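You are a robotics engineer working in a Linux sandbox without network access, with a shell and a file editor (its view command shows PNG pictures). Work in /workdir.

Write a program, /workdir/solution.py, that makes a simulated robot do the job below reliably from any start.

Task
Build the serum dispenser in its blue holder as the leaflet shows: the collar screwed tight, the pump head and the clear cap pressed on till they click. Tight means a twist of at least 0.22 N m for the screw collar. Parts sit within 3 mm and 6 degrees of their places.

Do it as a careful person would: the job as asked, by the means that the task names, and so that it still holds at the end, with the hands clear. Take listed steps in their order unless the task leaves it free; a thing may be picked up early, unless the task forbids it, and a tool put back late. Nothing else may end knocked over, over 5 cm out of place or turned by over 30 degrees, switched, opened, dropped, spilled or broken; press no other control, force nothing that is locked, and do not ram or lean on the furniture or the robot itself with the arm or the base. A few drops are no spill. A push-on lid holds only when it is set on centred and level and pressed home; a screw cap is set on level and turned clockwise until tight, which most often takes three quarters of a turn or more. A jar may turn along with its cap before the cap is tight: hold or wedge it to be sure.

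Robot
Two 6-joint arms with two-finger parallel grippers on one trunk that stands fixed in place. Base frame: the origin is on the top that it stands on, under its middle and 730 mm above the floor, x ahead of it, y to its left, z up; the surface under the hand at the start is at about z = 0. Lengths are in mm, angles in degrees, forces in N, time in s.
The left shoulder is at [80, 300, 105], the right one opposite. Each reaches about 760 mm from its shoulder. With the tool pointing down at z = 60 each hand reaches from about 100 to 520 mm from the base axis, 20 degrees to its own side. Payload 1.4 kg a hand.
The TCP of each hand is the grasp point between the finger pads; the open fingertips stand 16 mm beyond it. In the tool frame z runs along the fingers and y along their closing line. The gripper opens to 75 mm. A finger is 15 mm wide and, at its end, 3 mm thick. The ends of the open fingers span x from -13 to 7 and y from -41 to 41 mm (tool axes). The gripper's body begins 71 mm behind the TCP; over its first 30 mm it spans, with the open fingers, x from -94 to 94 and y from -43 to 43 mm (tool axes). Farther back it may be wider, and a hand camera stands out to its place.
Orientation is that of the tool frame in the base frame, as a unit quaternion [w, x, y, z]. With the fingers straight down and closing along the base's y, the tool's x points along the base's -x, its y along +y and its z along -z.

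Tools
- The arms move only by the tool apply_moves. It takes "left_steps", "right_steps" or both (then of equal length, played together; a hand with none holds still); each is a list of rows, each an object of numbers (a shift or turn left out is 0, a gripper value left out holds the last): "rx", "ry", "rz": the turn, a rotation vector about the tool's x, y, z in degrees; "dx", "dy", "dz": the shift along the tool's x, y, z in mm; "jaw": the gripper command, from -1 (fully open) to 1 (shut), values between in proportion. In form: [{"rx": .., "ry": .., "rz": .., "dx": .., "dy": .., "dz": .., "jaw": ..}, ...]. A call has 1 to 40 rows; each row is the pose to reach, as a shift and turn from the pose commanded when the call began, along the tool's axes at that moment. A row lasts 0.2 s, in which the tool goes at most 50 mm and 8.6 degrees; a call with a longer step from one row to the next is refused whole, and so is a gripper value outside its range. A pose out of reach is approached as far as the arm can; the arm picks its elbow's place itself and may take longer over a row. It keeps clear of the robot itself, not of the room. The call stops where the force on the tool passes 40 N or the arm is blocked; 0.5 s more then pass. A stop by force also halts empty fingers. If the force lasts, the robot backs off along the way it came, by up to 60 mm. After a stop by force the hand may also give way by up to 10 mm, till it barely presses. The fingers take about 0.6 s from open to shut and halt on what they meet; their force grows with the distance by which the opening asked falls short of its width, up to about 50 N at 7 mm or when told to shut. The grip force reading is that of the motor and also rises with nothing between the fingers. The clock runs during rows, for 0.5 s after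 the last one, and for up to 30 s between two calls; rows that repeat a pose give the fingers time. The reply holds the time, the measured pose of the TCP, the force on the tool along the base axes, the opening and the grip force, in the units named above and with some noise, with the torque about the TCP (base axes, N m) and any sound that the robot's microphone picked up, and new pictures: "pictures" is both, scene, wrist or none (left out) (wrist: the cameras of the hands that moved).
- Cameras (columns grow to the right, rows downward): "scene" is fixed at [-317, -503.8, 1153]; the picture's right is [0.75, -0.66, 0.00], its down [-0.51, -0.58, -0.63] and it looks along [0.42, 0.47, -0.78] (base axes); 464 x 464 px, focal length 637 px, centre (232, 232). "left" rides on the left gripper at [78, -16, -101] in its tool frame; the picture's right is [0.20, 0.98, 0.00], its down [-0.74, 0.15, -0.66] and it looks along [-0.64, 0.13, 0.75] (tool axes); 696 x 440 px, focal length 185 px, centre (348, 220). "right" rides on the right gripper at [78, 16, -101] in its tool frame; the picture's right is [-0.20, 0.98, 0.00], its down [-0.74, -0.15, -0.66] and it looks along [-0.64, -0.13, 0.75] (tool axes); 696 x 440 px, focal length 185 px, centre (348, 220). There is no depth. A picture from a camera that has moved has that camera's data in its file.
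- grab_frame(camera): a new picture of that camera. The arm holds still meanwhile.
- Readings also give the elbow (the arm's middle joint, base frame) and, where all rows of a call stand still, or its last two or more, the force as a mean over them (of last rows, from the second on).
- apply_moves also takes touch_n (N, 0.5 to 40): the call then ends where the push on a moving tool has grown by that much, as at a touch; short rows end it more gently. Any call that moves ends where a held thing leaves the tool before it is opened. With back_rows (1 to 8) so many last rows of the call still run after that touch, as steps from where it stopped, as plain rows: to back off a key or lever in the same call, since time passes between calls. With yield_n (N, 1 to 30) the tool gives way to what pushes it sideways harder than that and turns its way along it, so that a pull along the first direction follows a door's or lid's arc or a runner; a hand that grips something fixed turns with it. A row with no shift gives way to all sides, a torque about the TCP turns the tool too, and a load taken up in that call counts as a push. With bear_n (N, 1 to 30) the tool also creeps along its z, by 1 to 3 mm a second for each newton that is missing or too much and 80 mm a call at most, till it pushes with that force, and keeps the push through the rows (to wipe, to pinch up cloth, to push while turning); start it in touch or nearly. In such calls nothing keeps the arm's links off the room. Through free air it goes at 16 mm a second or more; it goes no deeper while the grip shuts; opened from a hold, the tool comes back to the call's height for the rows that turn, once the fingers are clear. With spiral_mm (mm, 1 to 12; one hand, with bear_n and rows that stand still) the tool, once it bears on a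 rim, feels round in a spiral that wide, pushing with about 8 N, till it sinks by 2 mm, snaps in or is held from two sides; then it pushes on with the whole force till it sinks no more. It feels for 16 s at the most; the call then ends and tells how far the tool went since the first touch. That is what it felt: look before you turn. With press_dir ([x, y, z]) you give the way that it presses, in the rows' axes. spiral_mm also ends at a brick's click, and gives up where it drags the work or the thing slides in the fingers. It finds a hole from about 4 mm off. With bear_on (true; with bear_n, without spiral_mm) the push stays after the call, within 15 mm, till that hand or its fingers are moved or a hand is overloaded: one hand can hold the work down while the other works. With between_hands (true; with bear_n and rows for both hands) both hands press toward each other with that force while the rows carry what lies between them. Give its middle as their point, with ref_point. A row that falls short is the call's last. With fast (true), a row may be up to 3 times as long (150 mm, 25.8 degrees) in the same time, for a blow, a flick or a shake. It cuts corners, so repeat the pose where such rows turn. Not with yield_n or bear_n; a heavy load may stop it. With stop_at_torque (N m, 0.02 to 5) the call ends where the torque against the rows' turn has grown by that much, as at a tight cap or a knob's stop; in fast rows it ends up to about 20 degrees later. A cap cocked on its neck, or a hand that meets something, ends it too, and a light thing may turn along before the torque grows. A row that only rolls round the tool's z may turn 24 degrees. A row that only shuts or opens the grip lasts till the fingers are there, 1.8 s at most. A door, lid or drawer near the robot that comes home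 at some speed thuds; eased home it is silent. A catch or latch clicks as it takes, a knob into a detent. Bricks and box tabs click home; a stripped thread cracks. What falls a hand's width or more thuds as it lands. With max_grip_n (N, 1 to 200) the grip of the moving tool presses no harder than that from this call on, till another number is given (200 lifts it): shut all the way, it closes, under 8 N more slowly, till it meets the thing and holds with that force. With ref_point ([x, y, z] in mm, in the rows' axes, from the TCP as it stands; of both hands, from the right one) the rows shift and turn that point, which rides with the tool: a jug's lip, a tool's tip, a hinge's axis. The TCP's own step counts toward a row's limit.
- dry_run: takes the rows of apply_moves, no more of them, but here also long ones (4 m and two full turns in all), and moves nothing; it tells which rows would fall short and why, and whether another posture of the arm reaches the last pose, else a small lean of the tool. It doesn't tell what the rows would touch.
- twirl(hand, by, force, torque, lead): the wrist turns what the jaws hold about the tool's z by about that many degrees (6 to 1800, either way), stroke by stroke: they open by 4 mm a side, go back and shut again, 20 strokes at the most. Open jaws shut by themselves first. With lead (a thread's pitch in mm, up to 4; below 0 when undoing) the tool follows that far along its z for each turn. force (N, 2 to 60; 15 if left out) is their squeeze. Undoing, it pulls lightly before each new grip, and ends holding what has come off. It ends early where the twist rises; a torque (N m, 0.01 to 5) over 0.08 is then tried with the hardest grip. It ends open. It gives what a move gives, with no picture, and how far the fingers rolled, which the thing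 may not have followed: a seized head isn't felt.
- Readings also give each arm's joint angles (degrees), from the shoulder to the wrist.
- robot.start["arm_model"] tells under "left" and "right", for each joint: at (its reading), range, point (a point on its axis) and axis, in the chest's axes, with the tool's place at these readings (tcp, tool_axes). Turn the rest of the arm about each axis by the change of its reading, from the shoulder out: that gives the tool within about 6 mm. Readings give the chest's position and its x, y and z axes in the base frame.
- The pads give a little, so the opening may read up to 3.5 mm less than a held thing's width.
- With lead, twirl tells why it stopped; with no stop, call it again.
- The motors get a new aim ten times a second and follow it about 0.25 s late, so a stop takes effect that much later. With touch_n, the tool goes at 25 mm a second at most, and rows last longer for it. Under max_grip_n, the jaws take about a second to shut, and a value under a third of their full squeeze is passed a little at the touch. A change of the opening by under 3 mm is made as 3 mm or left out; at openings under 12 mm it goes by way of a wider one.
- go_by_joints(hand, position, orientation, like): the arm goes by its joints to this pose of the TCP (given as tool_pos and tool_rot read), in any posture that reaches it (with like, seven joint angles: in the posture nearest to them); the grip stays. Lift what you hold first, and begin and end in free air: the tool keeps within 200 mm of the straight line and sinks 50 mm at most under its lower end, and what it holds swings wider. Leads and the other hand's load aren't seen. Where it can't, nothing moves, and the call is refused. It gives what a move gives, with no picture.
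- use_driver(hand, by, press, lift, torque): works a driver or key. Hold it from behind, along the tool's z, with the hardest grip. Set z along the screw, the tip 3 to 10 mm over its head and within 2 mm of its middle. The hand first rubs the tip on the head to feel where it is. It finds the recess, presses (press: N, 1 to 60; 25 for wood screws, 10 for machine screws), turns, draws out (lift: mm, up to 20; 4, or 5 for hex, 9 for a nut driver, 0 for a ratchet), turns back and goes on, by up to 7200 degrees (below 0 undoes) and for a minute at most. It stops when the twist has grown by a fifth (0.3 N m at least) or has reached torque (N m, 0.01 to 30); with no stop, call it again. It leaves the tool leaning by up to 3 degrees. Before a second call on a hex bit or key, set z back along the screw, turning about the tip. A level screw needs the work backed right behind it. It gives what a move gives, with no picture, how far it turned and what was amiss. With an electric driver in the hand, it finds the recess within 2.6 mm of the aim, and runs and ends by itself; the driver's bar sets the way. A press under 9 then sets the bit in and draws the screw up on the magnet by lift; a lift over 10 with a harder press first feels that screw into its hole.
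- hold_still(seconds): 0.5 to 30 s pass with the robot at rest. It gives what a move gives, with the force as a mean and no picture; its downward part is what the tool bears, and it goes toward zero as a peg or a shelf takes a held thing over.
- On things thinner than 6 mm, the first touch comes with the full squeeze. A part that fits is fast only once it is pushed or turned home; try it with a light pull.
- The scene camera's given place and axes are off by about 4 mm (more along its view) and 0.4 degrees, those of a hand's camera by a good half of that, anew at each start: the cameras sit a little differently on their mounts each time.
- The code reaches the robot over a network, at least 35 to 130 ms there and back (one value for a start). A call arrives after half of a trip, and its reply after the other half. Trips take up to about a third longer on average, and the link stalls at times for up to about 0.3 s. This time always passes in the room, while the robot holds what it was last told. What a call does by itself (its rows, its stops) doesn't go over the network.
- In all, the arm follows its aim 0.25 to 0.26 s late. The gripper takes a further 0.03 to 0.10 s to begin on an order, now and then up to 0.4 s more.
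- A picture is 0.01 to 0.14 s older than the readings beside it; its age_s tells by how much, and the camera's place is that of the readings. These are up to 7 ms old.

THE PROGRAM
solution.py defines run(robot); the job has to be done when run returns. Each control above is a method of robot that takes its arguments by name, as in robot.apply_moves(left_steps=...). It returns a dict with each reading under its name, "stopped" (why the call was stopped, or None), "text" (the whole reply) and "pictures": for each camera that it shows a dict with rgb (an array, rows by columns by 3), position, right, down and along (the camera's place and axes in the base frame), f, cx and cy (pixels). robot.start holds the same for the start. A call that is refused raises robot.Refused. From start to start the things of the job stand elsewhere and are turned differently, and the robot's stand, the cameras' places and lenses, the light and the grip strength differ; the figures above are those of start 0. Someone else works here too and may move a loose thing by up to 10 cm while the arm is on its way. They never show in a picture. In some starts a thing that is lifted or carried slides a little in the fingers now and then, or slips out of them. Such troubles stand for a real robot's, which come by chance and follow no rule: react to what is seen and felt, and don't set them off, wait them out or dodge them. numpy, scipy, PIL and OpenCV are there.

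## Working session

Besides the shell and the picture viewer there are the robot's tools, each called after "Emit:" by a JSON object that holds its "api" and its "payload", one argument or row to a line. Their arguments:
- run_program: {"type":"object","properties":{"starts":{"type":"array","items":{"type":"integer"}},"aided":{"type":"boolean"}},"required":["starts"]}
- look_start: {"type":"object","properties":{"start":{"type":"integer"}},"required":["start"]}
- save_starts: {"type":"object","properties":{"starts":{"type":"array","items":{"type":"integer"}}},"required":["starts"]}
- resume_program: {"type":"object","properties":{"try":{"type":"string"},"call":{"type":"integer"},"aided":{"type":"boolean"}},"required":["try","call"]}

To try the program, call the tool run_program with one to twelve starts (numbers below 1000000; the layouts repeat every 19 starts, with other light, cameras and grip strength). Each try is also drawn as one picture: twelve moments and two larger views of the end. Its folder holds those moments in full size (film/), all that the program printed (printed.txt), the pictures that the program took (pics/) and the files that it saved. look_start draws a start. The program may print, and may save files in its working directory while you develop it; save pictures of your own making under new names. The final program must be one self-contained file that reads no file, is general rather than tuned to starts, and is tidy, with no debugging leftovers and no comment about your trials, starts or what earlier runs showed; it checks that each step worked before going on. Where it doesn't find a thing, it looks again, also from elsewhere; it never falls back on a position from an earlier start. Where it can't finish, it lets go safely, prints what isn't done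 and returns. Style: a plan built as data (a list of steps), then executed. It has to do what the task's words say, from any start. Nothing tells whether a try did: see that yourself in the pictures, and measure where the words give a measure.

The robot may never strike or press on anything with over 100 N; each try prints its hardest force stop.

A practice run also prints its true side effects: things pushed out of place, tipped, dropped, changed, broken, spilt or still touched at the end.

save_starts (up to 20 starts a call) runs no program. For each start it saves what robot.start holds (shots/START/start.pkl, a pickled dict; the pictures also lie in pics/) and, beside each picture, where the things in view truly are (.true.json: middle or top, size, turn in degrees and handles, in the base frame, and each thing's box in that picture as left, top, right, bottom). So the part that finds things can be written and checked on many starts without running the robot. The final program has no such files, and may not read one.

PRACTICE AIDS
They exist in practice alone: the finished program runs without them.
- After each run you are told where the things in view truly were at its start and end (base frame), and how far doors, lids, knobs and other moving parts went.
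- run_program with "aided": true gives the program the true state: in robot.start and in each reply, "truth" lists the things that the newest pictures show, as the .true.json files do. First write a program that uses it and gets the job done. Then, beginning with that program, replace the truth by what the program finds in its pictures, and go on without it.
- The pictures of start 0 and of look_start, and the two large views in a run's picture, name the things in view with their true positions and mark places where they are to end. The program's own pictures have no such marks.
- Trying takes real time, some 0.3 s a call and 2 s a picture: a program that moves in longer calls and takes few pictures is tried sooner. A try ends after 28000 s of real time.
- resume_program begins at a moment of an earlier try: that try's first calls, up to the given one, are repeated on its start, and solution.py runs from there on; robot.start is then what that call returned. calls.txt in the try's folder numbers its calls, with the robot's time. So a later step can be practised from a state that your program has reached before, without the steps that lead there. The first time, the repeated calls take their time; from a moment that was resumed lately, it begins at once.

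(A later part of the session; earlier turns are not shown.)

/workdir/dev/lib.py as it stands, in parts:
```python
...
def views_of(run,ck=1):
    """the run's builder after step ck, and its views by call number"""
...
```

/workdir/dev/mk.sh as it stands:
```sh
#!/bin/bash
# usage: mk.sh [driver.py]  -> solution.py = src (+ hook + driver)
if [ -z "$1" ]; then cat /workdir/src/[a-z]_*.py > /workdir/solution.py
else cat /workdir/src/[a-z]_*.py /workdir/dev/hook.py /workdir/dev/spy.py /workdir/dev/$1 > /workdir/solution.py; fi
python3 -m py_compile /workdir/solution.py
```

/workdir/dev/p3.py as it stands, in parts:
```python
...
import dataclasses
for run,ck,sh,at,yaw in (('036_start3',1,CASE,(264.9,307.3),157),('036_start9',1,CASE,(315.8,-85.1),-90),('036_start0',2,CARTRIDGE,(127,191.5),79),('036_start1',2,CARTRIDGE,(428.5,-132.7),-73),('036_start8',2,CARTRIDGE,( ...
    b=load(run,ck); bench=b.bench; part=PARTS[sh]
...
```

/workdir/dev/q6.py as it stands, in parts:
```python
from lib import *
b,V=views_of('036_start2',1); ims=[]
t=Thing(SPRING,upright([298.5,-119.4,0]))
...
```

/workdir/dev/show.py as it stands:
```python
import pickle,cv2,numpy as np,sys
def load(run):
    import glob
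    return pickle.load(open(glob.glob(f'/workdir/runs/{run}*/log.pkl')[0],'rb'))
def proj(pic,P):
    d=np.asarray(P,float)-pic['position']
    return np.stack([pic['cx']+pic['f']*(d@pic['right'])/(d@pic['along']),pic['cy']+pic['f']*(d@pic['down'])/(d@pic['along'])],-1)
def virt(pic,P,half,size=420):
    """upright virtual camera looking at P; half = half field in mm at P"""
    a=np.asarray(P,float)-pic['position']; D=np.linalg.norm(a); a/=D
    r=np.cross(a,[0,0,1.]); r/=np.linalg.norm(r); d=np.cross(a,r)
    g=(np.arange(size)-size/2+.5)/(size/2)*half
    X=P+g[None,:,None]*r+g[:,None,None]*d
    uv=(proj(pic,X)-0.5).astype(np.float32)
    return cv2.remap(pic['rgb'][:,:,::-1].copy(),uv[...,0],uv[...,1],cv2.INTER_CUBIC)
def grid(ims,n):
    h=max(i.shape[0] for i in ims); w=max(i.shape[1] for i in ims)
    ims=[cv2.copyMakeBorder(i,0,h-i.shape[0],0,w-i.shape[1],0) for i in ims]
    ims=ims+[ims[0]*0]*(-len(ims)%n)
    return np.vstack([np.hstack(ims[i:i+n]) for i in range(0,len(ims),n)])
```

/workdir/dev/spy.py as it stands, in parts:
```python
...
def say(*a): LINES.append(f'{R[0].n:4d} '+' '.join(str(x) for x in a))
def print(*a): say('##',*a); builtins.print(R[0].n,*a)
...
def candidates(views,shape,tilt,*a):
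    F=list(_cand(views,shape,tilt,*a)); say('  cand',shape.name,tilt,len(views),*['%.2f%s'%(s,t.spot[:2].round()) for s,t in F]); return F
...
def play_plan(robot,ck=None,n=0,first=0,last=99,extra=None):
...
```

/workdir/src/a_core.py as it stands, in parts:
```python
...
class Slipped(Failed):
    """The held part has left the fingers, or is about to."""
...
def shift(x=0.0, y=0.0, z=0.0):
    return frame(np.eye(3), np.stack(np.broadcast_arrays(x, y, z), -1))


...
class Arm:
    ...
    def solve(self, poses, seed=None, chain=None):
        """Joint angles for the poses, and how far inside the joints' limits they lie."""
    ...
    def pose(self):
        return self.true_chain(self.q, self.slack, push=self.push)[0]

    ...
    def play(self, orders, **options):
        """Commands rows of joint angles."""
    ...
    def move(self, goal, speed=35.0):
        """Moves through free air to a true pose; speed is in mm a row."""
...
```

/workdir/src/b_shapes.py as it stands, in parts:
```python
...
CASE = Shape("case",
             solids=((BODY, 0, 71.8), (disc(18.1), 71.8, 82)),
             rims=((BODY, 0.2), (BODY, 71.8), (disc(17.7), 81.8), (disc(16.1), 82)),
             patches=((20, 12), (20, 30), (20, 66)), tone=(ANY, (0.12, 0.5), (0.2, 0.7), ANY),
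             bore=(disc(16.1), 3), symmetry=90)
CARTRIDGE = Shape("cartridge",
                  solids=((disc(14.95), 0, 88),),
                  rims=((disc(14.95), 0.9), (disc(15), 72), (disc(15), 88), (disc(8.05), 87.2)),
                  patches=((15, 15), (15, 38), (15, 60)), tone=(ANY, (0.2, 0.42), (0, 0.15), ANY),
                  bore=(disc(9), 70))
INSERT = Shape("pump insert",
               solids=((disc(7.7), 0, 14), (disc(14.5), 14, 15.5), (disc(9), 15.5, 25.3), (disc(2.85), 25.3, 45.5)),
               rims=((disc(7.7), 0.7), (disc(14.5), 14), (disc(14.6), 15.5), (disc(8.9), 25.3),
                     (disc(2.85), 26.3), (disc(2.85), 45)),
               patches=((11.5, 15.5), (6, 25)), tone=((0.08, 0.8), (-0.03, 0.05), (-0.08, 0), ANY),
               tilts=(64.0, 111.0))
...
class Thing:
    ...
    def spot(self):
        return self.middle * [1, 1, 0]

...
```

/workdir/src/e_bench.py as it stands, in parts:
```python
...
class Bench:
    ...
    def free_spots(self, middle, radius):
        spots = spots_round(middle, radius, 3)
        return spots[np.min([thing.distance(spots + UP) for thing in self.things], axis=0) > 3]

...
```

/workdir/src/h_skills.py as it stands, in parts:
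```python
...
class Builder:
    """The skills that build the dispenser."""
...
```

```bash
cd /workdir; sed -n 130,162p runs/036_start2/spy.txt | cut -c1-200; tail -5 runs/036_start2/spy.txt | cut -c1-200; cat > dev/i1.py <<'E'
from lib import *
import dataclasses
VAR={'old':INSERT,'plug':dataclasses.replace(INSERT,patches=((11.5,15.5),(6,25),(7.7,5))),'plug2':dataclasses.replace(INSERT,patches=((11.5,15.5),(9,21),(7.7,5)))}
def test(run,ck,lo,hi,tilts,mid,rad):
    b,V=views_of(run,ck); bench=b.bench; views=[v for k,v in V.items() if lo<=k<=hi and v.arm in bench.workers]
    T=[v.truth[INSERT] for v in views if INSERT in v.truth]; bench.loose.pop(INSERT,None)
    print(run,len(views),T[-1]['centre'] if T else None,T[-1]['tilt'] if T else None)
    for n,sh in VAR.items():
        out=[]
        for tilt in tilts:
            F=sorted(candidates(views,sh,tilt,bench.free_spots(np.array([*mid,0.]),rad),bench.things),key=lambda e:-e[0])
            out.append('%d: '%tilt+' '.join('%.2f%s'%(s,t.spot[:2].round()) for s,t in F[:2]))
        print('  ',n,' | '.join(out),flush=True)
test('036_start2',3,303,314,[0,64,111],(330,160),100)
test('036_start2',3,315,328,[0,64,111],(330,160),100)
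test('036_start2',3,329,340,[0,64,111],(330,160),100)
test('036_start11',3,220,229,[0,64,111],(290,340),100)
test('036_start14',3,300,316,[0,64,111],(378,80),100)
test('036_start10',3,270,281,[0,64,111],(390,180),100)
test('036_start11',1,0,33,[0],(290,340),200)
test('036_start1',1,0,50,[0],(150,128),200)
E
cd dev; export OMP_NUM_THREADS=1 OPENBLAS_NUM_THREADS=1; time python3 i1.py
```

```text
 299 DROP pump insert 57
 300 ## Trying again: test drop.
 302       TRUE pump insert [321. 155.  11. 112.] (was [381. 174.  23.   0.] )
 314   cand pump insert 0 7 0.07[331. 150.] 0.01[281. 141.] 0.02[347. 146.] 0.00[248. 154.] 0.00[504. 193.]
 314   cand pump insert 64.0 7 0.14[337. 152.] 0.01[280. 154.] 0.01[344.  19.]
 314   cand pump insert 111.0 7 0.13[322. 147.] 0.01[267. 138.] 0.01[347.  18.]
 327   cand pump insert 0 6 0.12[330. 150.] 0.05[ 233. -287.] 0.01[ 14. -18.] 0.00[395. -69.] 0.00[ 237. -317.] 0.04[ 238. -276.] 0.00[533. 323.] 0.00[306. -72.]
 327   cand pump insert 64.0 6 0.19[336. 151.] 0.03[ 227. -299.] 0.04[ 227. -300.]
 327   cand pump insert 111.0 6 0.07[324. 147.] 0.01[ 222. -292.] 0.02[ 13. -11.]
 340   cand pump insert 0 6 0.01[ 495. -135.] 0.07[ 230. -279.] 0.01[ 606. -144.] 0.03[330. 149.] 0.06[ 437. -407.] 0.00[427.  14.] 0.01[ 504. -361.] 0.00[495. 307.]
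 340   cand pump insert 64.0 6 0.07[336. 151.] 0.05[ 226. -290.] 0.03[ 493. -139.]
 340   cand pump insert 111.0 6 0.05[ 223. -293.] 0.05[ 485. -142.] 0.02[ 585. -142.]
 340 hunt pump insert [335.9 151.2  16.8] tilt 64 dir 15
 340 plan set down left r 326 yaw 41 pitch -10 z 30 -> r 193 yaw 44 pitch 54 z 44 tilt 0 [117.4 112.4]
 346 glance pump insert [-11.9   1.1] m0.25/118 tone 0.50 tip z 88.3 w 22.5
 348 glance pump insert [-0.   0.8] m0.26/118 tone 0.51 tip z 53.8 w 22.5
 350       TRUE pump insert [322. 154.  12. 106.] (was [321. 155.  11. 112.] )
 350 glance pump insert [ 2.9 -0.7] m0.27/114 tone 0.58 tip z 22.9 w 22.5
 354   settle [ 0.4 -1.2 -6.1] -> [-0.3 -0.5  0.1] 4
 358 ## Trying again: the pump insert was not gripped.
 361       TRUE pump insert [371. 144.  17.  63.] (was [322. 154.  12. 106.] )
 371   cand pump insert 0 6 0.04[370. 147.] -0.00[397.  26.] 0.02[384. 137.] 0.00[236. 149.] 0.00[280. 146.] 0.00[348.   8.] -0.00[406. 105.]
 371   cand pump insert 64.0 6 0.18[372. 135.] 0.00[387.  11.] 0.01[345.   9.]
 371   cand pump insert 111.0 6 0.08[363. 145.] 0.00[393.   6.] 0.00[330.  30.]
 384   cand pump insert 0 6 0.07[366. 142.] 0.06[ 234. -286.] 0.01[ 12. -21.] 0.00[ 236. -319.] 0.00[542. 326.] 0.03[ 237. -275.] 0.01[394. -70.] 0.00[305. -72.]
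 384   cand pump insert 64.0 6 0.18[373. 135.] 0.10[ 242. -303.] 0.04[  7. -16.]
 384   cand pump insert 111.0 6 0.05[362. 138.] 0.04[ 232. -295.] 0.00[ 227. -313.]
 397   cand pump insert 0 6 0.01[ 497. -135.] 0.06[ 230. -280.] 0.02[ 605. -144.] 0.05[ 438. -399.] 0.01[ 506. -362.] 0.00[24.  6.] 0.00[418.   8.] 0.02[366. 141.]
 397   cand pump insert 64.0 6 0.03[ 495. -139.] 0.05[ 226. -291.] 0.06[-3. 11.]
 397   cand pump insert 111.0 6 0.00[ 222. -299.] 0.03[ 482. -142.] 0.03[ 580. -148.]
 397 hunt pump insert [372.5 135.5  16.8] tilt 64 dir -50
 397 plan set down left r 368 yaw -21 pitch -4 z 30 -> r 266 yaw -23 pitch 50 z 45 tilt 10 [162.4  56.2]
 403 glance pump insert [-0.2  0.2] m0.60/120 tone 0.68 tip z 88.0 w 23.0
           ~~~~~~~~~~~~^^
Refused: row 1 steps farther than a row can; nothing moved

036_start2 6 [321.0, 155.0, 11.0] 112
   old 0: 0.08[331. 150.] 0.02[347. 146.] | 64: 0.15[336. 151.] 0.01[281. 154.] | 111: 0.13[322. 147.] 0.01[276. 151.]
   plug 0: 0.06[331. 150.] 0.02[347. 146.] | 64: 0.12[336. 151.] 0.02[281. 154.] | 111: 0.17[322. 147.] 0.04[347. 153.]
   plug2 0: 0.04[332. 150.] 0.01[283. 142.] | 64: 0.10[336. 151.] 0.10[336. 152.] | 111: 0.16[322. 147.] 0.01[279. 150.]
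036_start2 6 [321.0, 155.0, 11.0] 112
   old 0: 0.12[330. 150.] 0.02[342. 157.] | 64: 0.19[336. 151.] 0.01[263. 137.] | 111: 0.16[322. 147.] 0.01[297. 183.]
   plug 0: 0.08[331. 150.] 0.01[242. 151.] | 64: 0.16[336. 151.] 0.02[311. 140.] | 111: 0.20[322. 147.] 0.00[297. 183.]
   plug2 0: 0.05[331. 150.] 0.01[242. 151.] | 64: 0.15[336. 151.] 0.00[266. 127.] | 111: 0.21[321. 147.] 0.05[326. 147.]
036_start2 6 [321.0, 155.0, 11.0] 112
   old 0: 0.04[329. 150.] 0.01[339. 164.] | 64: 0.07[336. 152.] 0.00[297.  67.] | 111: 0.00[272.  55.] 0.00[326. 141.]
   plug 0: 0.02[329. 150.] 0.01[337. 171.] | 64: 0.05[336. 152.] 0.00[313. 109.] | 111: 0.00[325. 143.] 0.00[313.  68.]
   plug2 0: 0.01[337. 171.] 0.00[266.  82.] | 64: 0.05[336. 152.] 0.00[311.  50.] | 111: 0.01[272.  55.] 0.00[325. 143.]
036_start11 5 [287.0, 329.0, 11.0] 112
   old 0: 0.15[269. 333.] 0.02[266. 348.] | 64: 0.01[256. 403.] 0.01[374. 388.] | 111: 0.21[263. 325.] 0.00[259. 448.]
   plug 0: 0.13[269. 333.] 0.02[266. 348.] | 64: 0.11[265. 340.] 0.03[259. 313.] | 111: 0.26[263. 325.] 0.00[262. 411.]
   plug2 0: 0.10[269. 333.] 0.04[270. 342.] | 64: 0.11[265. 340.] 0.08[278. 331.] | 111: 0.28[263. 325.] 0.00[262. 411.]
036_start14 7 [367.0, 82.0, 17.0] 63
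   old 0: 0.05[380.  71.] 0.00[376.  32.] | 64: 0.24[378.  79.] 0.00[437.  61.] | 111: 0.17[380.  64.] 0.01[472.  72.]
   plug 0: 0.02[383.  76.] 0.02[388.  64.] | 64: 0.23[378.  79.] 0.00[444.  17.] | 111: 0.17[380.  64.] 0.01[455.  20.]
   plug2 0: 0.02[389.  58.] 0.00[376.  32.] | 64: 0.21[378.  79.] 0.01[394.  54.] | 111: 0.17[380.  64.] 0.01[455.  20.]
036_start10 5 [384.0, 183.0, 23.0] 0
   old 0: 0.41[398. 184.] 0.00[391.  81.] | 64: 0.17[393. 186.] 0.00[373.  93.] | 111: 0.22[407. 181.] 0.00[367.  77.]
   plug 0: 0.34[398. 184.] 0.00[393. 161.] | 64: 0.15[393. 186.] 0.07[394. 191.] | 111: 0.21[407. 181.] 0.03[391. 184.]
   plug2 0: 0.23[399. 184.] 0.00[389. 157.] | 64: 0.15[393. 186.] 0.05[398. 191.] | 111: 0.21[407. 181.] 0.03[391. 184.]
036_start11 10 [313.0, 363.0, 23.0] 0
   old 0: 0.40[291. 359.] 0.04[428. 331.]
   plug 0: 0.34[291. 359.] 0.01[370. 304.]
   plug2 0: 0.21[291. 359.] 0.04[428. 331.]
036_start1 22 [114.0, 127.0, 23.0] 0
   old 0: 0.57[111. 128.] 0.02[115. 114.]
   plug 0: 0.45[111. 128.] 0.02[115. 116.]
   plug2 0: 0.37[111. 128.] 0.02[103. 144.]
real	3m20.112s
user	3m13.776s
sys	0m6.275s
```

```bash
cd /workdir; sed -i 's/patches=((11.5, 15.5), (6, 25)), tone=((0.08/patches=((7.7, 5), (11.5, 15.5), (6, 25)), tone=((0.08/' src/b_shapes.py; grep -n "7.7, 5" src/b_shapes.py
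cat > dev/w4.py <<'E'
# practice of the recovery: a part is let fall once just after it is lifted
DROPPED=set(); RNG=np.random.default_rng()
_put=Builder.put
def put(b,part):
    if part.shape in WHICH and part.shape not in DROPPED:
        DROPPED.add(part.shape); arm=b.arm; h=RNG.uniform(8,45)
        arm.move(shift(z=h-(arm.pose@arm.grip)[2,3])@arm.pose,12); say('DROP',part.shape.name,round(h))
        arm.opening=min(part.width+6,75); arm.held=None
        o=arm.solve(shift(*RNG.normal(0,8,2),20)@arm.pose,arm.q)[0]
        arm.play(arm.order+(o-arm.order)*np.array([0,.3,.7,1,1])[:,None])
        raise Slipped('test drop')
    return _put(b,part)
Builder.put=put
WHICH=(CASE,CARTRIDGE,INSERT)
def run(robot): play_plan(robot,last=4)
E
dev/mk.sh w4.py; df -h /workdir | tail -1; du -sh runs
```

```text
118:               patches=((7.7, 5), (11.5, 15.5), (6, 25)), tone=((0.08, 0.8), (-0.03, 0.05), (-0.08, 0), ANY),
/dev/vda        252G  9.5G   72G  12% /
7.6G	runs
```

Emit:
{"api": "run_program", "payload": {
  "starts": [0,1,3,7,8,9,10,13,18,2,11,14],
  "aided": true
}}

```text
start 0: the program ran to its end; ended at 637 s after 299 calls; force stops 0; side effects: none; picture: runs/038_start0/film.png
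truly, at the start (base frame, mm): square outer case middle [242.0, 213.0, 41.0], turned -89.0 degrees; serum cartridge middle [118.0, 113.0, 44.0], turned 7.0 degrees; pump insert middle [361.0, 222.0, 23.0], turned 62.0 degrees; return spring middle [393.0, 171.0, 6.0], turned -150.0 degrees; screw collar middle [144.0, -23.0, 15.0], turned -16.0 degrees; pump head middle [175.0, 184.0, 13.0], turned 78.0 degrees; clear cap middle [277.0, -43.0, 21.0], turned 34.0 degrees; yellow hose plug middle [289.0, -185.0, 7.0], turned 180.0 degrees; black hose plug middle [243.0, -185.0, 7.0], turned 180.0 degrees; white hose plug middle [197.0, -185.0, 7.0], turned 180.0 degrees; pump stand middle [230.0, 290.0, 7.0], turned -90.0 degrees; red hose plug middle [151.0, -185.0, 7.0], turned 180.0 degrees; serum dispenser leaflet middle [523.0, 107.0, 133.0], turned -89.0 degrees; hose chart middle [547.0, -550.0, 114.0], turned -90.0 degrees
truly, at the end (base frame, mm): square outer case middle [250.0, 100.0, 51.0], turned -180.0 degrees; serum cartridge middle [250.0, 100.0, 58.0], turned 9.0 degrees; pump insert middle [303.0, 323.0, 11.0], turned 62.0 degrees; return spring middle [393.0, 171.0, 6.0], turned -150.0 degrees; screw collar middle [144.0, -23.0, 15.0], turned -16.0 degrees; pump head middle [175.0, 184.0, 13.0], turned 78.0 degrees; clear cap middle [277.0, -43.0, 21.0], turned 34.0 degrees; pump stand middle [230.0, 290.0, 7.0], turned -90.0 degrees; yellow hose plug middle [289.0, -185.0, 7.0], turned 180.0 degrees; hose chart middle [547.0, -550.0, 114.0], turned -90.0 degrees; serum dispenser leaflet middle [523.0, 107.0, 133.0], turned -89.0 degrees
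64 Trying again: test drop.
138 Trying again: test drop.
228 Trying again: the pump insert was not where it had been.
258 Trying again: test drop.
295 Trying again: there is no way to set the pump insert down.
295 Trying again: there is no way to set the pump insert down.
295 Trying again: there is no way to set the pump insert down.
295 Trying again: there is no way to set the pump insert down.
295 Trying again: there is no way to set the pump insert down.
295 Trying again: there is no way to set the pump insert down.
295 STOPPED press the pump insert into the cartridge the pump insert could not be put in

start 1: the program ran to its end; ended at 617 s after 322 calls; force stops 0; side effects: none; picture: runs/038_start1/film.png
truly, at the start (base frame, mm): square outer case middle [388.0, 78.0, 41.0], turned 54.0 degrees; serum cartridge middle [410.0, -61.0, 44.0], turned 174.0 degrees; pump insert middle [114.0, 127.0, 23.0], turned -38.0 degrees; return spring middle [430.0, 8.0, 6.0], turned -123.0 degrees; screw collar middle [138.0, 22.0, 15.0], turned 52.0 degrees; pump head middle [206.0, 18.0, 13.0], turned 125.0 degrees; clear cap middle [156.0, -62.0, 21.0], turned -29.0 degrees; yellow hose plug middle [339.0, -285.0, 7.0], turned 180.0 degrees; black hose plug middle [293.0, -285.0, 7.0], turned 180.0 degrees; pump stand middle [280.0, 190.0, 7.0], turned -90.0 degrees; white hose plug middle [247.0, -285.0, 7.0], turned 180.0 degrees; red hose plug middle [201.0, -285.0, 7.0], turned 180.0 degrees; serum dispenser leaflet middle [572.0, -19.0, 133.0], turned -92.0 degrees
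truly, at the end (base frame, mm): square outer case middle [300.0, 0.0, 51.0], turned -1.0 degrees; serum cartridge middle [300.0, 0.0, 58.0], turned -162.0 degrees; pump insert middle [300.0, 1.0, 111.0], turned -35.0 degrees; return spring middle [430.0, 8.0, 6.0], turned -123.0 degrees; screw collar middle [138.0, 22.0, 15.0], turned 52.0 degrees; pump head middle [206.0, 18.0, 13.0], turned 125.0 degrees; clear cap middle [156.0, -62.0, 21.0], turned -29.0 degrees; white hose plug middle [247.0, -285.0, 7.0], turned 180.0 degrees; black hose plug middle [293.0, -285.0, 7.0], turned 180.0 degrees; red hose plug middle [201.0, -285.0, 7.0], turned 180.0 degrees; yellow hose plug middle [339.0, -285.0, 7.0], turned 180.0 degrees; pump stand middle [280.0, 190.0, 7.0], turned -90.0 degrees; serum dispenser leaflet middle [572.0, -19.0, 133.0], turned -92.0 degrees; hose chart middle [597.0, -650.0, 114.0], turned -90.0 degrees
67 Trying again: test drop.
139 Trying again: test drop.
239 Trying again: the pump insert was not where it had been.
266 Trying again: test drop.
ALL DONE 322 1157

start 3: the program ran to its end; ended at 625 s after 332 calls; force stops 0; side effects: none; picture: runs/038_start3/film.png
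truly, at the start (base frame, mm): square outer case middle [319.0, 289.0, 41.0], turned -23.0 degrees; serum cartridge middle [425.0, -31.0, 44.0], turned -170.0 degrees; pump insert middle [378.0, 174.0, 23.0], turned -101.0 degrees; screw collar middle [224.0, 266.0, 15.0], turned -8.0 degrees; pump head middle [247.0, 134.0, 13.0], turned 107.0 degrees; clear cap middle [397.0, -161.0, 21.0], turned -140.0 degrees; yellow hose plug middle [339.0, -285.0, 7.0], turned 180.0 degrees; black hose plug middle [293.0, -285.0, 7.0], turned 180.0 degrees; pump stand middle [280.0, 190.0, 7.0], turned -90.0 degrees; white hose plug middle [247.0, -285.0, 7.0], turned 180.0 degrees; red hose plug middle [201.0, -285.0, 7.0], turned 180.0 degrees; serum dispenser leaflet middle [578.0, -43.0, 133.0], turned -91.0 degrees
truly, at the end (base frame, mm): square outer case middle [300.0, -1.0, 51.0], turned -90.0 degrees; serum cartridge middle [300.0, 0.0, 58.0], turned -10.0 degrees; pump insert middle [300.0, 0.0, 111.0], turned -131.0 degrees; return spring middle [242.0, -110.0, 6.0], turned 66.0 degrees; screw collar middle [224.0, 266.0, 15.0], turned -8.0 degrees; clear cap middle [397.0, -161.0, 21.0], turned -140.0 degrees; white hose plug middle [247.0, -285.0, 7.0], turned 180.0 degrees; black hose plug middle [293.0, -285.0, 7.0], turned 180.0 degrees; red hose plug middle [201.0, -285.0, 7.0], turned 180.0 degrees; yellow hose plug middle [339.0, -285.0, 7.0], turned 180.0 degrees; pump stand middle [280.0, 190.0, 7.0], turned -90.0 degrees; serum dispenser leaflet middle [578.0, -43.0, 133.0], turned -91.0 degrees; hose chart middle [597.0, -650.0, 114.0], turned -90.0 degrees
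67 Trying again: test drop.
133 Trying again: test drop.
276 Trying again: test drop.
ALL DONE 332 1232

start 7: the program ran to its end; ended at 543 s after 308 calls; force stops 0; side effects: none; picture: runs/038_start7/film.png
truly, at the start (base frame, mm): square outer case middle [355.0, 355.0, 41.0], turned -46.0 degrees; serum cartridge middle [164.0, 143.0, 44.0], turned 137.0 degrees; pump insert middle [240.0, -10.0, 23.0], turned -77.0 degrees; return spring middle [399.0, 25.0, 6.0], turned 28.0 degrees; screw collar middle [254.0, -84.0, 15.0], turned 179.0 degrees; pump head middle [379.0, -98.0, 13.0], turned 90.0 degrees; clear cap middle [148.0, -106.0, 21.0], turned -32.0 degrees; yellow hose plug middle [339.0, -185.0, 7.0], turned 180.0 degrees; black hose plug middle [293.0, -185.0, 7.0], turned 180.0 degrees; pump stand middle [280.0, 290.0, 7.0], turned -90.0 degrees; white hose plug middle [247.0, -185.0, 7.0], turned 180.0 degrees; serum dispenser leaflet middle [537.0, 126.0, 133.0], turned -90.0 degrees; red hose plug middle [201.0, -185.0, 7.0], turned 180.0 degrees; hose chart middle [597.0, -550.0, 114.0], turned -90.0 degrees
truly, at the end (base frame, mm): square outer case middle [300.0, 99.0, 51.0], turned -91.0 degrees; serum cartridge middle [301.0, 99.0, 58.0], turned 130.0 degrees; pump insert middle [301.0, 99.0, 111.0], turned -56.0 degrees; return spring middle [399.0, 25.0, 6.0], turned 28.0 degrees; screw collar middle [254.0, -84.0, 15.0], turned 179.0 degrees; pump head middle [379.0, -98.0, 13.0], turned 90.0 degrees; clear cap middle [148.0, -106.0, 21.0], turned -32.0 degrees; serum dispenser leaflet middle [537.0, 126.0, 133.0], turned -90.0 degrees; pump stand middle [280.0, 290.0, 7.0], turned -90.0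 degrees; white hose plug middle [247.0, -185.0, 7.0], turned 180.0 degrees; red hose plug middle [201.0, -185.0, 7.0], turned 180.0 degrees; black hose plug middle [293.0, -185.0, 7.0], turned 180.0 degrees; yellow hose plug middle [339.0, -185.0, 7.0], turned 180.0 degrees; hose chart middle [597.0, -550.0, 114.0], turned -90.0 degrees
68 Trying again: test drop.
146 Trying again: test drop.
252 Trying again: test drop.
ALL DONE 308 1075

start 8: the program ran to its end; ended at 780 s after 394 calls; force stops 0; side effects: none; picture: runs/038_start8/film.png
truly, at the start (base frame, mm): square outer case middle [371.0, 305.0, 41.0], turned -96.0 degrees; serum cartridge middle [102.0, 172.0, 44.0], turned -171.0 degrees; pump insert middle [280.0, 190.0, 23.0], turned -126.0 degrees; return spring middle [385.0, 222.0, 6.0], turned 3.0 degrees; screw collar middle [241.0, -107.0, 15.0], turned 168.0 degrees; pump head middle [360.0, -48.0, 13.0], turned 99.0 degrees; clear cap middle [123.0, 12.0, 21.0], turned -11.0 degrees; yellow hose plug middle [339.0, -185.0, 7.0], turned 180.0 degrees; black hose plug middle [293.0, -185.0, 7.0], turned 180.0 degrees; pump stand middle [280.0, 290.0, 7.0], turned -90.0 degrees; white hose plug middle [247.0, -185.0, 7.0], turned 180.0 degrees; red hose plug middle [201.0, -185.0, 7.0], turned 180.0 degrees; serum dispenser leaflet middle [534.0, 49.0, 133.0], turned -94.0 degrees; hose chart middle [597.0, -550.0, 114.0], turned -90.0 degrees
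truly, at the end (base frame, mm): square outer case middle [300.0, 100.0, 51.0], turned 91.0 degrees; serum cartridge middle [300.0, 99.0, 58.0], turned 169.0 degrees; pump insert middle [300.0, 100.0, 111.0], turned -103.0 degrees; return spring middle [385.0, 222.0, 6.0], turned 3.0 degrees; screw collar middle [241.0, -107.0, 15.0], turned 168.0 degrees; pump head middle [360.0, -48.0, 13.0], turned 99.0 degrees; clear cap middle [123.0, 12.0, 21.0], turned -11.0 degrees; serum dispenser leaflet middle [534.0, 49.0, 133.0], turned -94.0 degrees; pump stand middle [277.0, 289.0, 7.0], turned -90.0 degrees; white hose plug middle [247.0, -185.0, 7.0], turned 180.0 degrees; red hose plug middle [201.0, -185.0, 7.0], turned 180.0 degrees; black hose plug middle [293.0, -185.0, 7.0], turned 180.0 degrees; yellow hose plug middle [339.0, -185.0, 7.0], turned 180.0 degrees; hose chart middle [597.0, -550.0, 114.0], turned -90.0 degrees
68 Trying again: test drop.
170 Trying again: test drop.
273 Trying again: test drop.
ALL DONE 394 1767

start 9: the program ran to its end; ended at 601 s after 293 calls; force stops 0; side effects: none; picture: runs/038_start9/film.png
truly, at the start (base frame, mm): square outer case middle [310.0, -29.0, 41.0], turned 176.0 degrees; serum cartridge middle [333.0, 166.0, 44.0], turned -136.0 degrees; pump insert middle [179.0, 164.0, 23.0], turned 74.0 degrees; return spring middle [73.0, -139.0, 6.0], turned -57.0 degrees; screw collar middle [202.0, -80.0, 15.0], turned 35.0 degrees; pump head middle [275.0, -89.0, 13.0], turned 148.0 degrees; clear cap middle [167.0, 7.0, 21.0], turned -4.0 degrees; yellow hose plug middle [289.0, -235.0, 7.0], turned 180.0 degrees; black hose plug middle [243.0, -235.0, 7.0], turned 180.0 degrees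; white hose plug middle [197.0, -235.0, 7.0], turned 180.0 degrees; red hose plug middle [151.0, -235.0, 7.0], turned 180.0 degrees; pump stand middle [230.0, 240.0, 7.0], turned -90.0 degrees; serum dispenser leaflet middle [509.0, 0.0, 133.0], turned -85.0 degrees; hose chart middle [547.0, -600.0, 114.0], turned -90.0 degrees
truly, at the end (base frame, mm): square outer case middle [251.0, 50.0, 51.0], turned 180.0 degrees; serum cartridge middle [251.0, 50.0, 58.0], turned -57.0 degrees; return spring middle [73.0, -139.0, 6.0], turned -57.0 degrees; screw collar middle [202.0, -80.0, 15.0], turned 35.0 degrees; pump head middle [275.0, -89.0, 13.0], turned 148.0 degrees; clear cap middle [167.0, 7.0, 21.0], turned -4.0 degrees; black hose plug middle [243.0, -235.0, 7.0], turned 180.0 degrees; pump stand middle [230.0, 240.0, 7.0], turned -90.0 degrees; white hose plug middle [197.0, -235.0, 7.0], turned 180.0 degrees; yellow hose plug middle [289.0, -235.0, 7.0], turned 180.0 degrees; red hose plug middle [151.0, -235.0, 7.0], turned 180.0 degrees; hose chart middle [547.0, -600.0, 114.0], turned -90.0 degrees
68 Trying again: test drop.
141 Trying again: test drop.
275 Trying again: test drop.
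289 Trying again: there is no way to set the pump insert down.
289 Trying again: there is no way to set the pump insert down.
289 Trying again: there is no way to set the pump insert down.
289 Trying again: there is no way to set the pump insert down.
289 Trying again: there is no way to set the pump insert down.
289 Trying again: there is no way to set the pump insert down.
289 Trying again: there is no way to set the pump insert down.
289 STOPPED press the pump insert into the cartridge the pump insert could not be put in

start 10: the program ran to its end; ended at 675 s after 360 calls; force stops 0; side effects: none; picture: runs/038_start10/film.png
truly, at the start (base frame, mm): square outer case middle [199.0, -107.0, 41.0], turned 136.0 degrees; serum cartridge middle [382.0, 363.0, 44.0], turned -68.0 degrees; pump insert middle [390.0, 171.0, 23.0], turned -65.0 degrees; return spring middle [288.0, 344.0, 6.0], turned -133.0 degrees; screw collar middle [300.0, -120.0, 15.0], turned -91.0 degrees; pump head middle [322.0, -56.0, 13.0], turned 97.0 degrees; clear cap middle [254.0, -17.0, 21.0], turned 52.0 degrees; yellow hose plug middle [339.0, -185.0, 7.0], turned 180.0 degrees; black hose plug middle [293.0, -185.0, 7.0], turned 180.0 degrees; pump stand middle [280.0, 290.0, 7.0], turned -90.0 degrees; white hose plug middle [247.0, -185.0, 7.0], turned 180.0 degrees; serum dispenser leaflet middle [553.0, 141.0, 133.0], turned -98.0 degrees; red hose plug middle [201.0, -185.0, 7.0], turned 180.0 degrees; hose chart middle [597.0, -550.0, 114.0], turned -90.0 degrees
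truly, at the end (base frame, mm): square outer case middle [300.0, 100.0, 51.0], turned 178.0 degrees; serum cartridge middle [300.0, 99.0, 58.0], turned -133.0 degrees; pump insert middle [301.0, 99.0, 111.0], turned -83.0 degrees; return spring middle [288.0, 344.0, 6.0], turned -133.0 degrees; screw collar middle [300.0, -120.0, 15.0], turned -91.0 degrees; pump head middle [322.0, -56.0, 13.0], turned 97.0 degrees; clear cap middle [254.0, -17.0, 21.0], turned 52.0 degrees; pump stand middle [280.0, 290.0, 7.0], turned -90.0 degrees; serum dispenser leaflet middle [553.0, 141.0, 133.0], turned -98.0 degrees; white hose plug middle [247.0, -185.0, 7.0], turned 180.0 degrees; red hose plug middle [201.0, -185.0, 7.0], turned 180.0 degrees; black hose plug middle [293.0, -185.0, 7.0], turned 180.0 degrees; yellow hose plug middle [339.0, -185.0, 7.0], turned 180.0 degrees; hose chart middle [597.0, -550.0, 114.0], turned -90.0 degrees
67 Trying again: test drop.
148 Trying again: test drop.
293 Trying again: test drop.
ALL DONE 360 1379

start 13: the program ran to its end; ended at 549 s after 305 calls; force stops 0; side effects: none; picture: runs/038_start13/film.png
truly, at the start (base frame, mm): square outer case middle [108.0, 167.0, 41.0], turned -94.0 degrees; serum cartridge middle [210.0, 207.0, 44.0], turned 147.0 degrees; pump insert middle [347.0, 135.0, 23.0], turned -125.0 degrees; return spring middle [278.0, 271.0, 6.0], turned 71.0 degrees; screw collar middle [167.0, 8.0, 15.0], turned -130.0 degrees; pump head middle [352.0, 50.0, 13.0], turned 31.0 degrees; clear cap middle [258.0, -18.0, 21.0], turned 132.0 degrees; yellow hose plug middle [289.0, -185.0, 7.0], turned 180.0 degrees; black hose plug middle [243.0, -185.0, 7.0], turned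 180.0 degrees; white hose plug middle [197.0, -185.0, 7.0], turned 180.0 degrees; pump stand middle [230.0, 290.0, 7.0], turned -90.0 degrees; serum dispenser leaflet middle [510.0, 114.0, 133.0], turned -92.0 degrees; red hose plug middle [151.0, -185.0, 7.0], turned 180.0 degrees; hose chart middle [547.0, -550.0, 114.0], turned -90.0 degrees
truly, at the end (base frame, mm): square outer case middle [250.0, 100.0, 51.0], turned 179.0 degrees; serum cartridge middle [250.0, 100.0, 58.0], turned 76.0 degrees; pump insert middle [250.0, 99.0, 111.0], turned -143.0 degrees; return spring middle [278.0, 271.0, 6.0], turned 71.0 degrees; screw collar middle [167.0, 8.0, 15.0], turned -130.0 degrees; pump head middle [352.0, 50.0, 13.0], turned 31.0 degrees; clear cap middle [258.0, -18.0, 21.0], turned 132.0 degrees; black hose plug middle [243.0, -185.0, 7.0], turned 180.0 degrees; serum dispenser leaflet middle [510.0, 114.0, 133.0], turned -92.0 degrees; yellow hose plug middle [289.0, -185.0, 7.0], turned 180.0 degrees; white hose plug middle [197.0, -185.0, 7.0], turned 180.0 degrees; red hose plug middle [151.0, -185.0, 7.0], turned 180.0 degrees; hose chart middle [547.0, -550.0, 114.0], turned -90.0 degrees
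65 Trying again: test drop.
126 Trying again: test drop.
235 Trying again: test drop.
ALL DONE 305 1030

start 18: the program ran to its end; ended at 754 s after 398 calls; force stops 0; side effects: none; picture: runs/038_start18/film.png
truly, at the start (base frame, mm): square outer case middle [285.0, 153.0, 41.0], turned 146.0 degrees; serum cartridge middle [377.0, 90.0, 44.0], turned 51.0 degrees; pump insert middle [167.0, 463.0, 23.0], turned -178.0 degrees; return spring middle [356.0, 204.0, 6.0], turned 2.0 degrees; screw collar middle [170.0, 380.0, 15.0], turned 95.0 degrees; pump head middle [82.0, 152.0, 13.0], turned 110.0 degrees; clear cap middle [332.0, 415.0, 21.0], turned -109.0 degrees; pump stand middle [280.0, 490.0, 7.0], turned -90.0 degrees; hose chart middle [597.0, -350.0, 114.0], turned -90.0 degrees; yellow hose plug middle [339.0, 15.0, 7.0], turned 180.0 degrees; black hose plug middle [293.0, 15.0, 7.0], turned 180.0 degrees; white hose plug middle [247.0, 15.0, 7.0], turned 180.0 degrees; red hose plug middle [201.0, 15.0, 7.0], turned 180.0 degrees
truly, at the end (base frame, mm): pump insert middle [190.0, 424.0, 11.0], turned -138.0 degrees; screw collar middle [170.0, 380.0, 15.0], turned 95.0 degrees; pump head middle [82.0, 152.0, 13.0], turned 110.0 degrees; clear cap middle [332.0, 415.0, 21.0], turned -109.0 degrees; red hose plug middle [201.0, 15.0, 7.0], turned 180.0 degrees; white hose plug middle [247.0, 15.0, 7.0], turned 180.0 degrees; black hose plug middle [293.0, 15.0, 7.0], turned 180.0 degrees; yellow hose plug middle [339.0, 15.0, 7.0], turned 180.0 degrees; hose chart middle [597.0, -350.0, 114.0], turned -90.0 degrees; pump stand middle [280.0, 490.0, 7.0], turned -90.0 degrees; serum dispenser leaflet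 middle [579.0, 300.0, 133.0], turned -90.0 degrees
50 Trying again: test drop.
120 Trying again: test drop.
148 Trying again: the cartridge has slipped out of the fingers.
381 Trying again: test drop.
394 Trying again: there is no way to set the pump insert down.
394 Trying again: there is no way to set the pump insert down.
394 Trying again: there is no way to set the pump insert down.
394 Trying again: there is no way to set the pump insert down.
394 Trying again: there is no way to set the pump insert down.
394 Trying again: there is no way to set the pump insert down.
394 Trying again: there is no way to set the pump insert down.
394 STOPPED press the pump insert into the cartridge the pump insert could not be put in

start 2: the program ran to its end; ended at 1652 s after 629 calls; force stops 0; side effects: none; picture: runs/038_start2/film.png
truly, at the start (base frame, mm): square outer case middle [241.0, -112.0, 41.0], turned 166.0 degrees; serum cartridge middle [190.0, -7.0, 44.0], turned -76.0 degrees; pump insert middle [381.0, 175.0, 23.0], turned -82.0 degrees; return spring middle [303.0, -111.0, 6.0], turned -69.0 degrees; screw collar middle [398.0, -15.0, 15.0], turned 21.0 degrees; pump head middle [348.0, -140.0, 13.0], turned 169.0 degrees; clear cap middle [247.0, 119.0, 21.0], turned -89.0 degrees; yellow hose plug middle [339.0, -285.0, 7.0], turned 180.0 degrees; black hose plug middle [293.0, -285.0, 7.0], turned 180.0 degrees; pump stand middle [280.0, 190.0, 7.0], turned -90.0 degrees; white hose plug middle [247.0, -285.0, 7.0], turned 180.0 degrees; red hose plug middle [201.0, -285.0, 7.0], turned 180.0 degrees; serum dispenser leaflet middle [551.0, 76.0, 133.0], turned -94.0 degrees
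truly, at the end (base frame, mm): square outer case middle [300.0, -1.0, 51.0], turned -180.0 degrees; serum cartridge middle [300.0, -1.0, 58.0], turned -15.0 degrees; pump insert middle [376.0, 149.0, 17.0], turned -63.0 degrees; return spring middle [303.0, -111.0, 6.0], turned -69.0 degrees; screw collar middle [398.0, -15.0, 15.0], turned 21.0 degrees; pump head middle [348.0, -140.0, 13.0], turned 169.0 degrees; clear cap middle [247.0, 119.0, 21.0], turned -89.0 degrees; white hose plug middle [247.0, -285.0, 7.0], turned 180.0 degrees; black hose plug middle [293.0, -285.0, 7.0], turned 180.0 degrees; red hose plug middle [201.0, -285.0, 7.0], turned 180.0 degrees; yellow hose plug middle [339.0, -285.0, 7.0], turned 180.0 degrees; pump stand middle [280.0, 190.0, 7.0], turned -90.0 degrees; hose chart middle [597.0, -650.0, 114.0], turned -90.0 degrees; serum dispenser leaflet middle [551.0, 76.0, 133.0], turned -94.0 degrees
67 Trying again: test drop.
209 Trying again: test drop.
355 Trying again: test drop.
397 Trying again: the pump insert was not found.
435 Trying again: the pump insert was not found.
473 Trying again: the pump insert was not found.
511 Trying again: the pump insert was not found.
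549 Trying again: the pump insert was not found.
587 Trying again: the pump insert was not found.
625 Trying again: the pump insert was not found.
625 STOPPED press the pump insert into the cartridge the pump insert could not be put in

start 11: the program ran to its end; ended at 628 s after 292 calls; force stops 0; side effects: none; picture: runs/038_start11/film.png
truly, at the start (base frame, mm): square outer case middle [248.0, 250.0, 41.0], turned 14.0 degrees; serum cartridge middle [391.0, 341.0, 44.0], turned -90.0 degrees; pump insert middle [313.0, 363.0, 23.0], turned -12.0 degrees; return spring middle [136.0, 512.0, 6.0], turned -73.0 degrees; screw collar middle [123.0, 615.0, 15.0], turned 116.0 degrees; pump head middle [61.0, 516.0, 13.0], turned 40.0 degrees; clear cap middle [348.0, 524.0, 21.0], turned 114.0 degrees; hose chart middle [547.0, -200.0, 114.0], turned -90.0 degrees; yellow hose plug middle [289.0, 165.0, 7.0], turned 180.0 degrees; serum dispenser leaflet middle [529.0, 450.0, 133.0], turned -90.0 degrees; pump stand middle [230.0, 640.0, 7.0], turned -90.0 degrees
truly, at the end (base frame, mm): square outer case middle [250.0, 450.0, 51.0], turned -1.0 degrees; pump insert middle [313.0, 363.0, 23.0], turned -12.0 degrees; return spring middle [136.0, 512.0, 6.0], turned -73.0 degrees; screw collar middle [123.0, 615.0, 15.0], turned 116.0 degrees; pump head middle [61.0, 516.0, 13.0], turned 40.0 degrees; clear cap middle [348.0, 524.0, 21.0], turned 114.0 degrees; yellow hose plug middle [289.0, 165.0, 7.0], turned 180.0 degrees; black hose plug middle [243.0, 165.0, 7.0], turned 180.0 degrees; white hose plug middle [197.0, 165.0, 7.0], turned 180.0 degrees; serum dispenser leaflet middle [529.0, 450.0, 133.0], turned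 -90.0 degrees; hose chart middle [547.0, -200.0, 114.0], turned -90.0 degrees
49 Trying again: test drop.
120 Trying again: test drop.
144 Trying again: the cartridge was not found.
168 Trying again: the cartridge was not found.
192 Trying again: the cartridge was not found.
216 Trying again: the cartridge was not found.
240 Trying again: the cartridge was not found.
264 Trying again: the cartridge was not found.
288 Trying again: the cartridge was not found.
288 STOPPED push the cartridge into the case the cartridge could not be put in

start 14: the program ran to its end; ended at 1016 s after 476 calls; force stops 0; side effects: none; picture: runs/038_start14/film.png
truly, at the start (base frame, mm): square outer case middle [333.0, -105.0, 41.0], turned 30.0 degrees; serum cartridge middle [235.0, 119.0, 44.0], turned 92.0 degrees; pump insert middle [371.0, 58.0, 23.0], turned -145.0 degrees; return spring middle [189.0, -137.0, 6.0], turned -132.0 degrees; screw collar middle [146.0, 83.0, 15.0], turned 112.0 degrees; pump head middle [388.0, -41.0, 13.0], turned -62.0 degrees; clear cap middle [439.0, 52.0, 21.0], turned -161.0 degrees; yellow hose plug middle [339.0, -285.0, 7.0], turned 180.0 degrees; black hose plug middle [293.0, -285.0, 7.0], turned 180.0 degrees; white hose plug middle [247.0, -285.0, 7.0], turned 180.0 degrees; pump stand middle [280.0, 190.0, 7.0], turned -90.0 degrees; red hose plug middle [201.0, -285.0, 7.0], turned 180.0 degrees; serum dispenser leaflet middle [579.0, 0.0, 133.0], turned -90.0 degrees
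truly, at the end (base frame, mm): square outer case middle [300.0, 0.0, 51.0], turned 89.0 degrees; serum cartridge middle [300.0, 0.0, 58.0], turned -45.0 degrees; pump insert middle [299.0, 0.0, 111.0], turned -59.0 degrees; return spring middle [189.0, -137.0, 6.0], turned -132.0 degrees; screw collar middle [146.0, 83.0, 15.0], turned 112.0 degrees; pump head middle [388.0, -41.0, 13.0], turned -62.0 degrees; clear cap middle [439.0, 52.0, 21.0], turned -161.0 degrees; white hose plug middle [247.0, -285.0, 7.0], turned 180.0 degrees; red hose plug middle [201.0, -285.0, 7.0], turned 180.0 degrees; black hose plug middle [293.0, -285.0, 7.0], turned 180.0 degrees; yellow hose plug middle [339.0, -285.0, 7.0], turned 180.0 degrees; pump stand middle [280.0, 190.0, 7.0], turned -90.0 degrees; serum dispenser leaflet middle [579.0, 0.0, 133.0], turned -90.0 degrees; hose chart middle [597.0, -650.0, 114.0], turned -90.0 degrees
69 Trying again: test drop.
149 Trying again: test drop.
325 Trying again: test drop.
ALL DONE 476 1826
```

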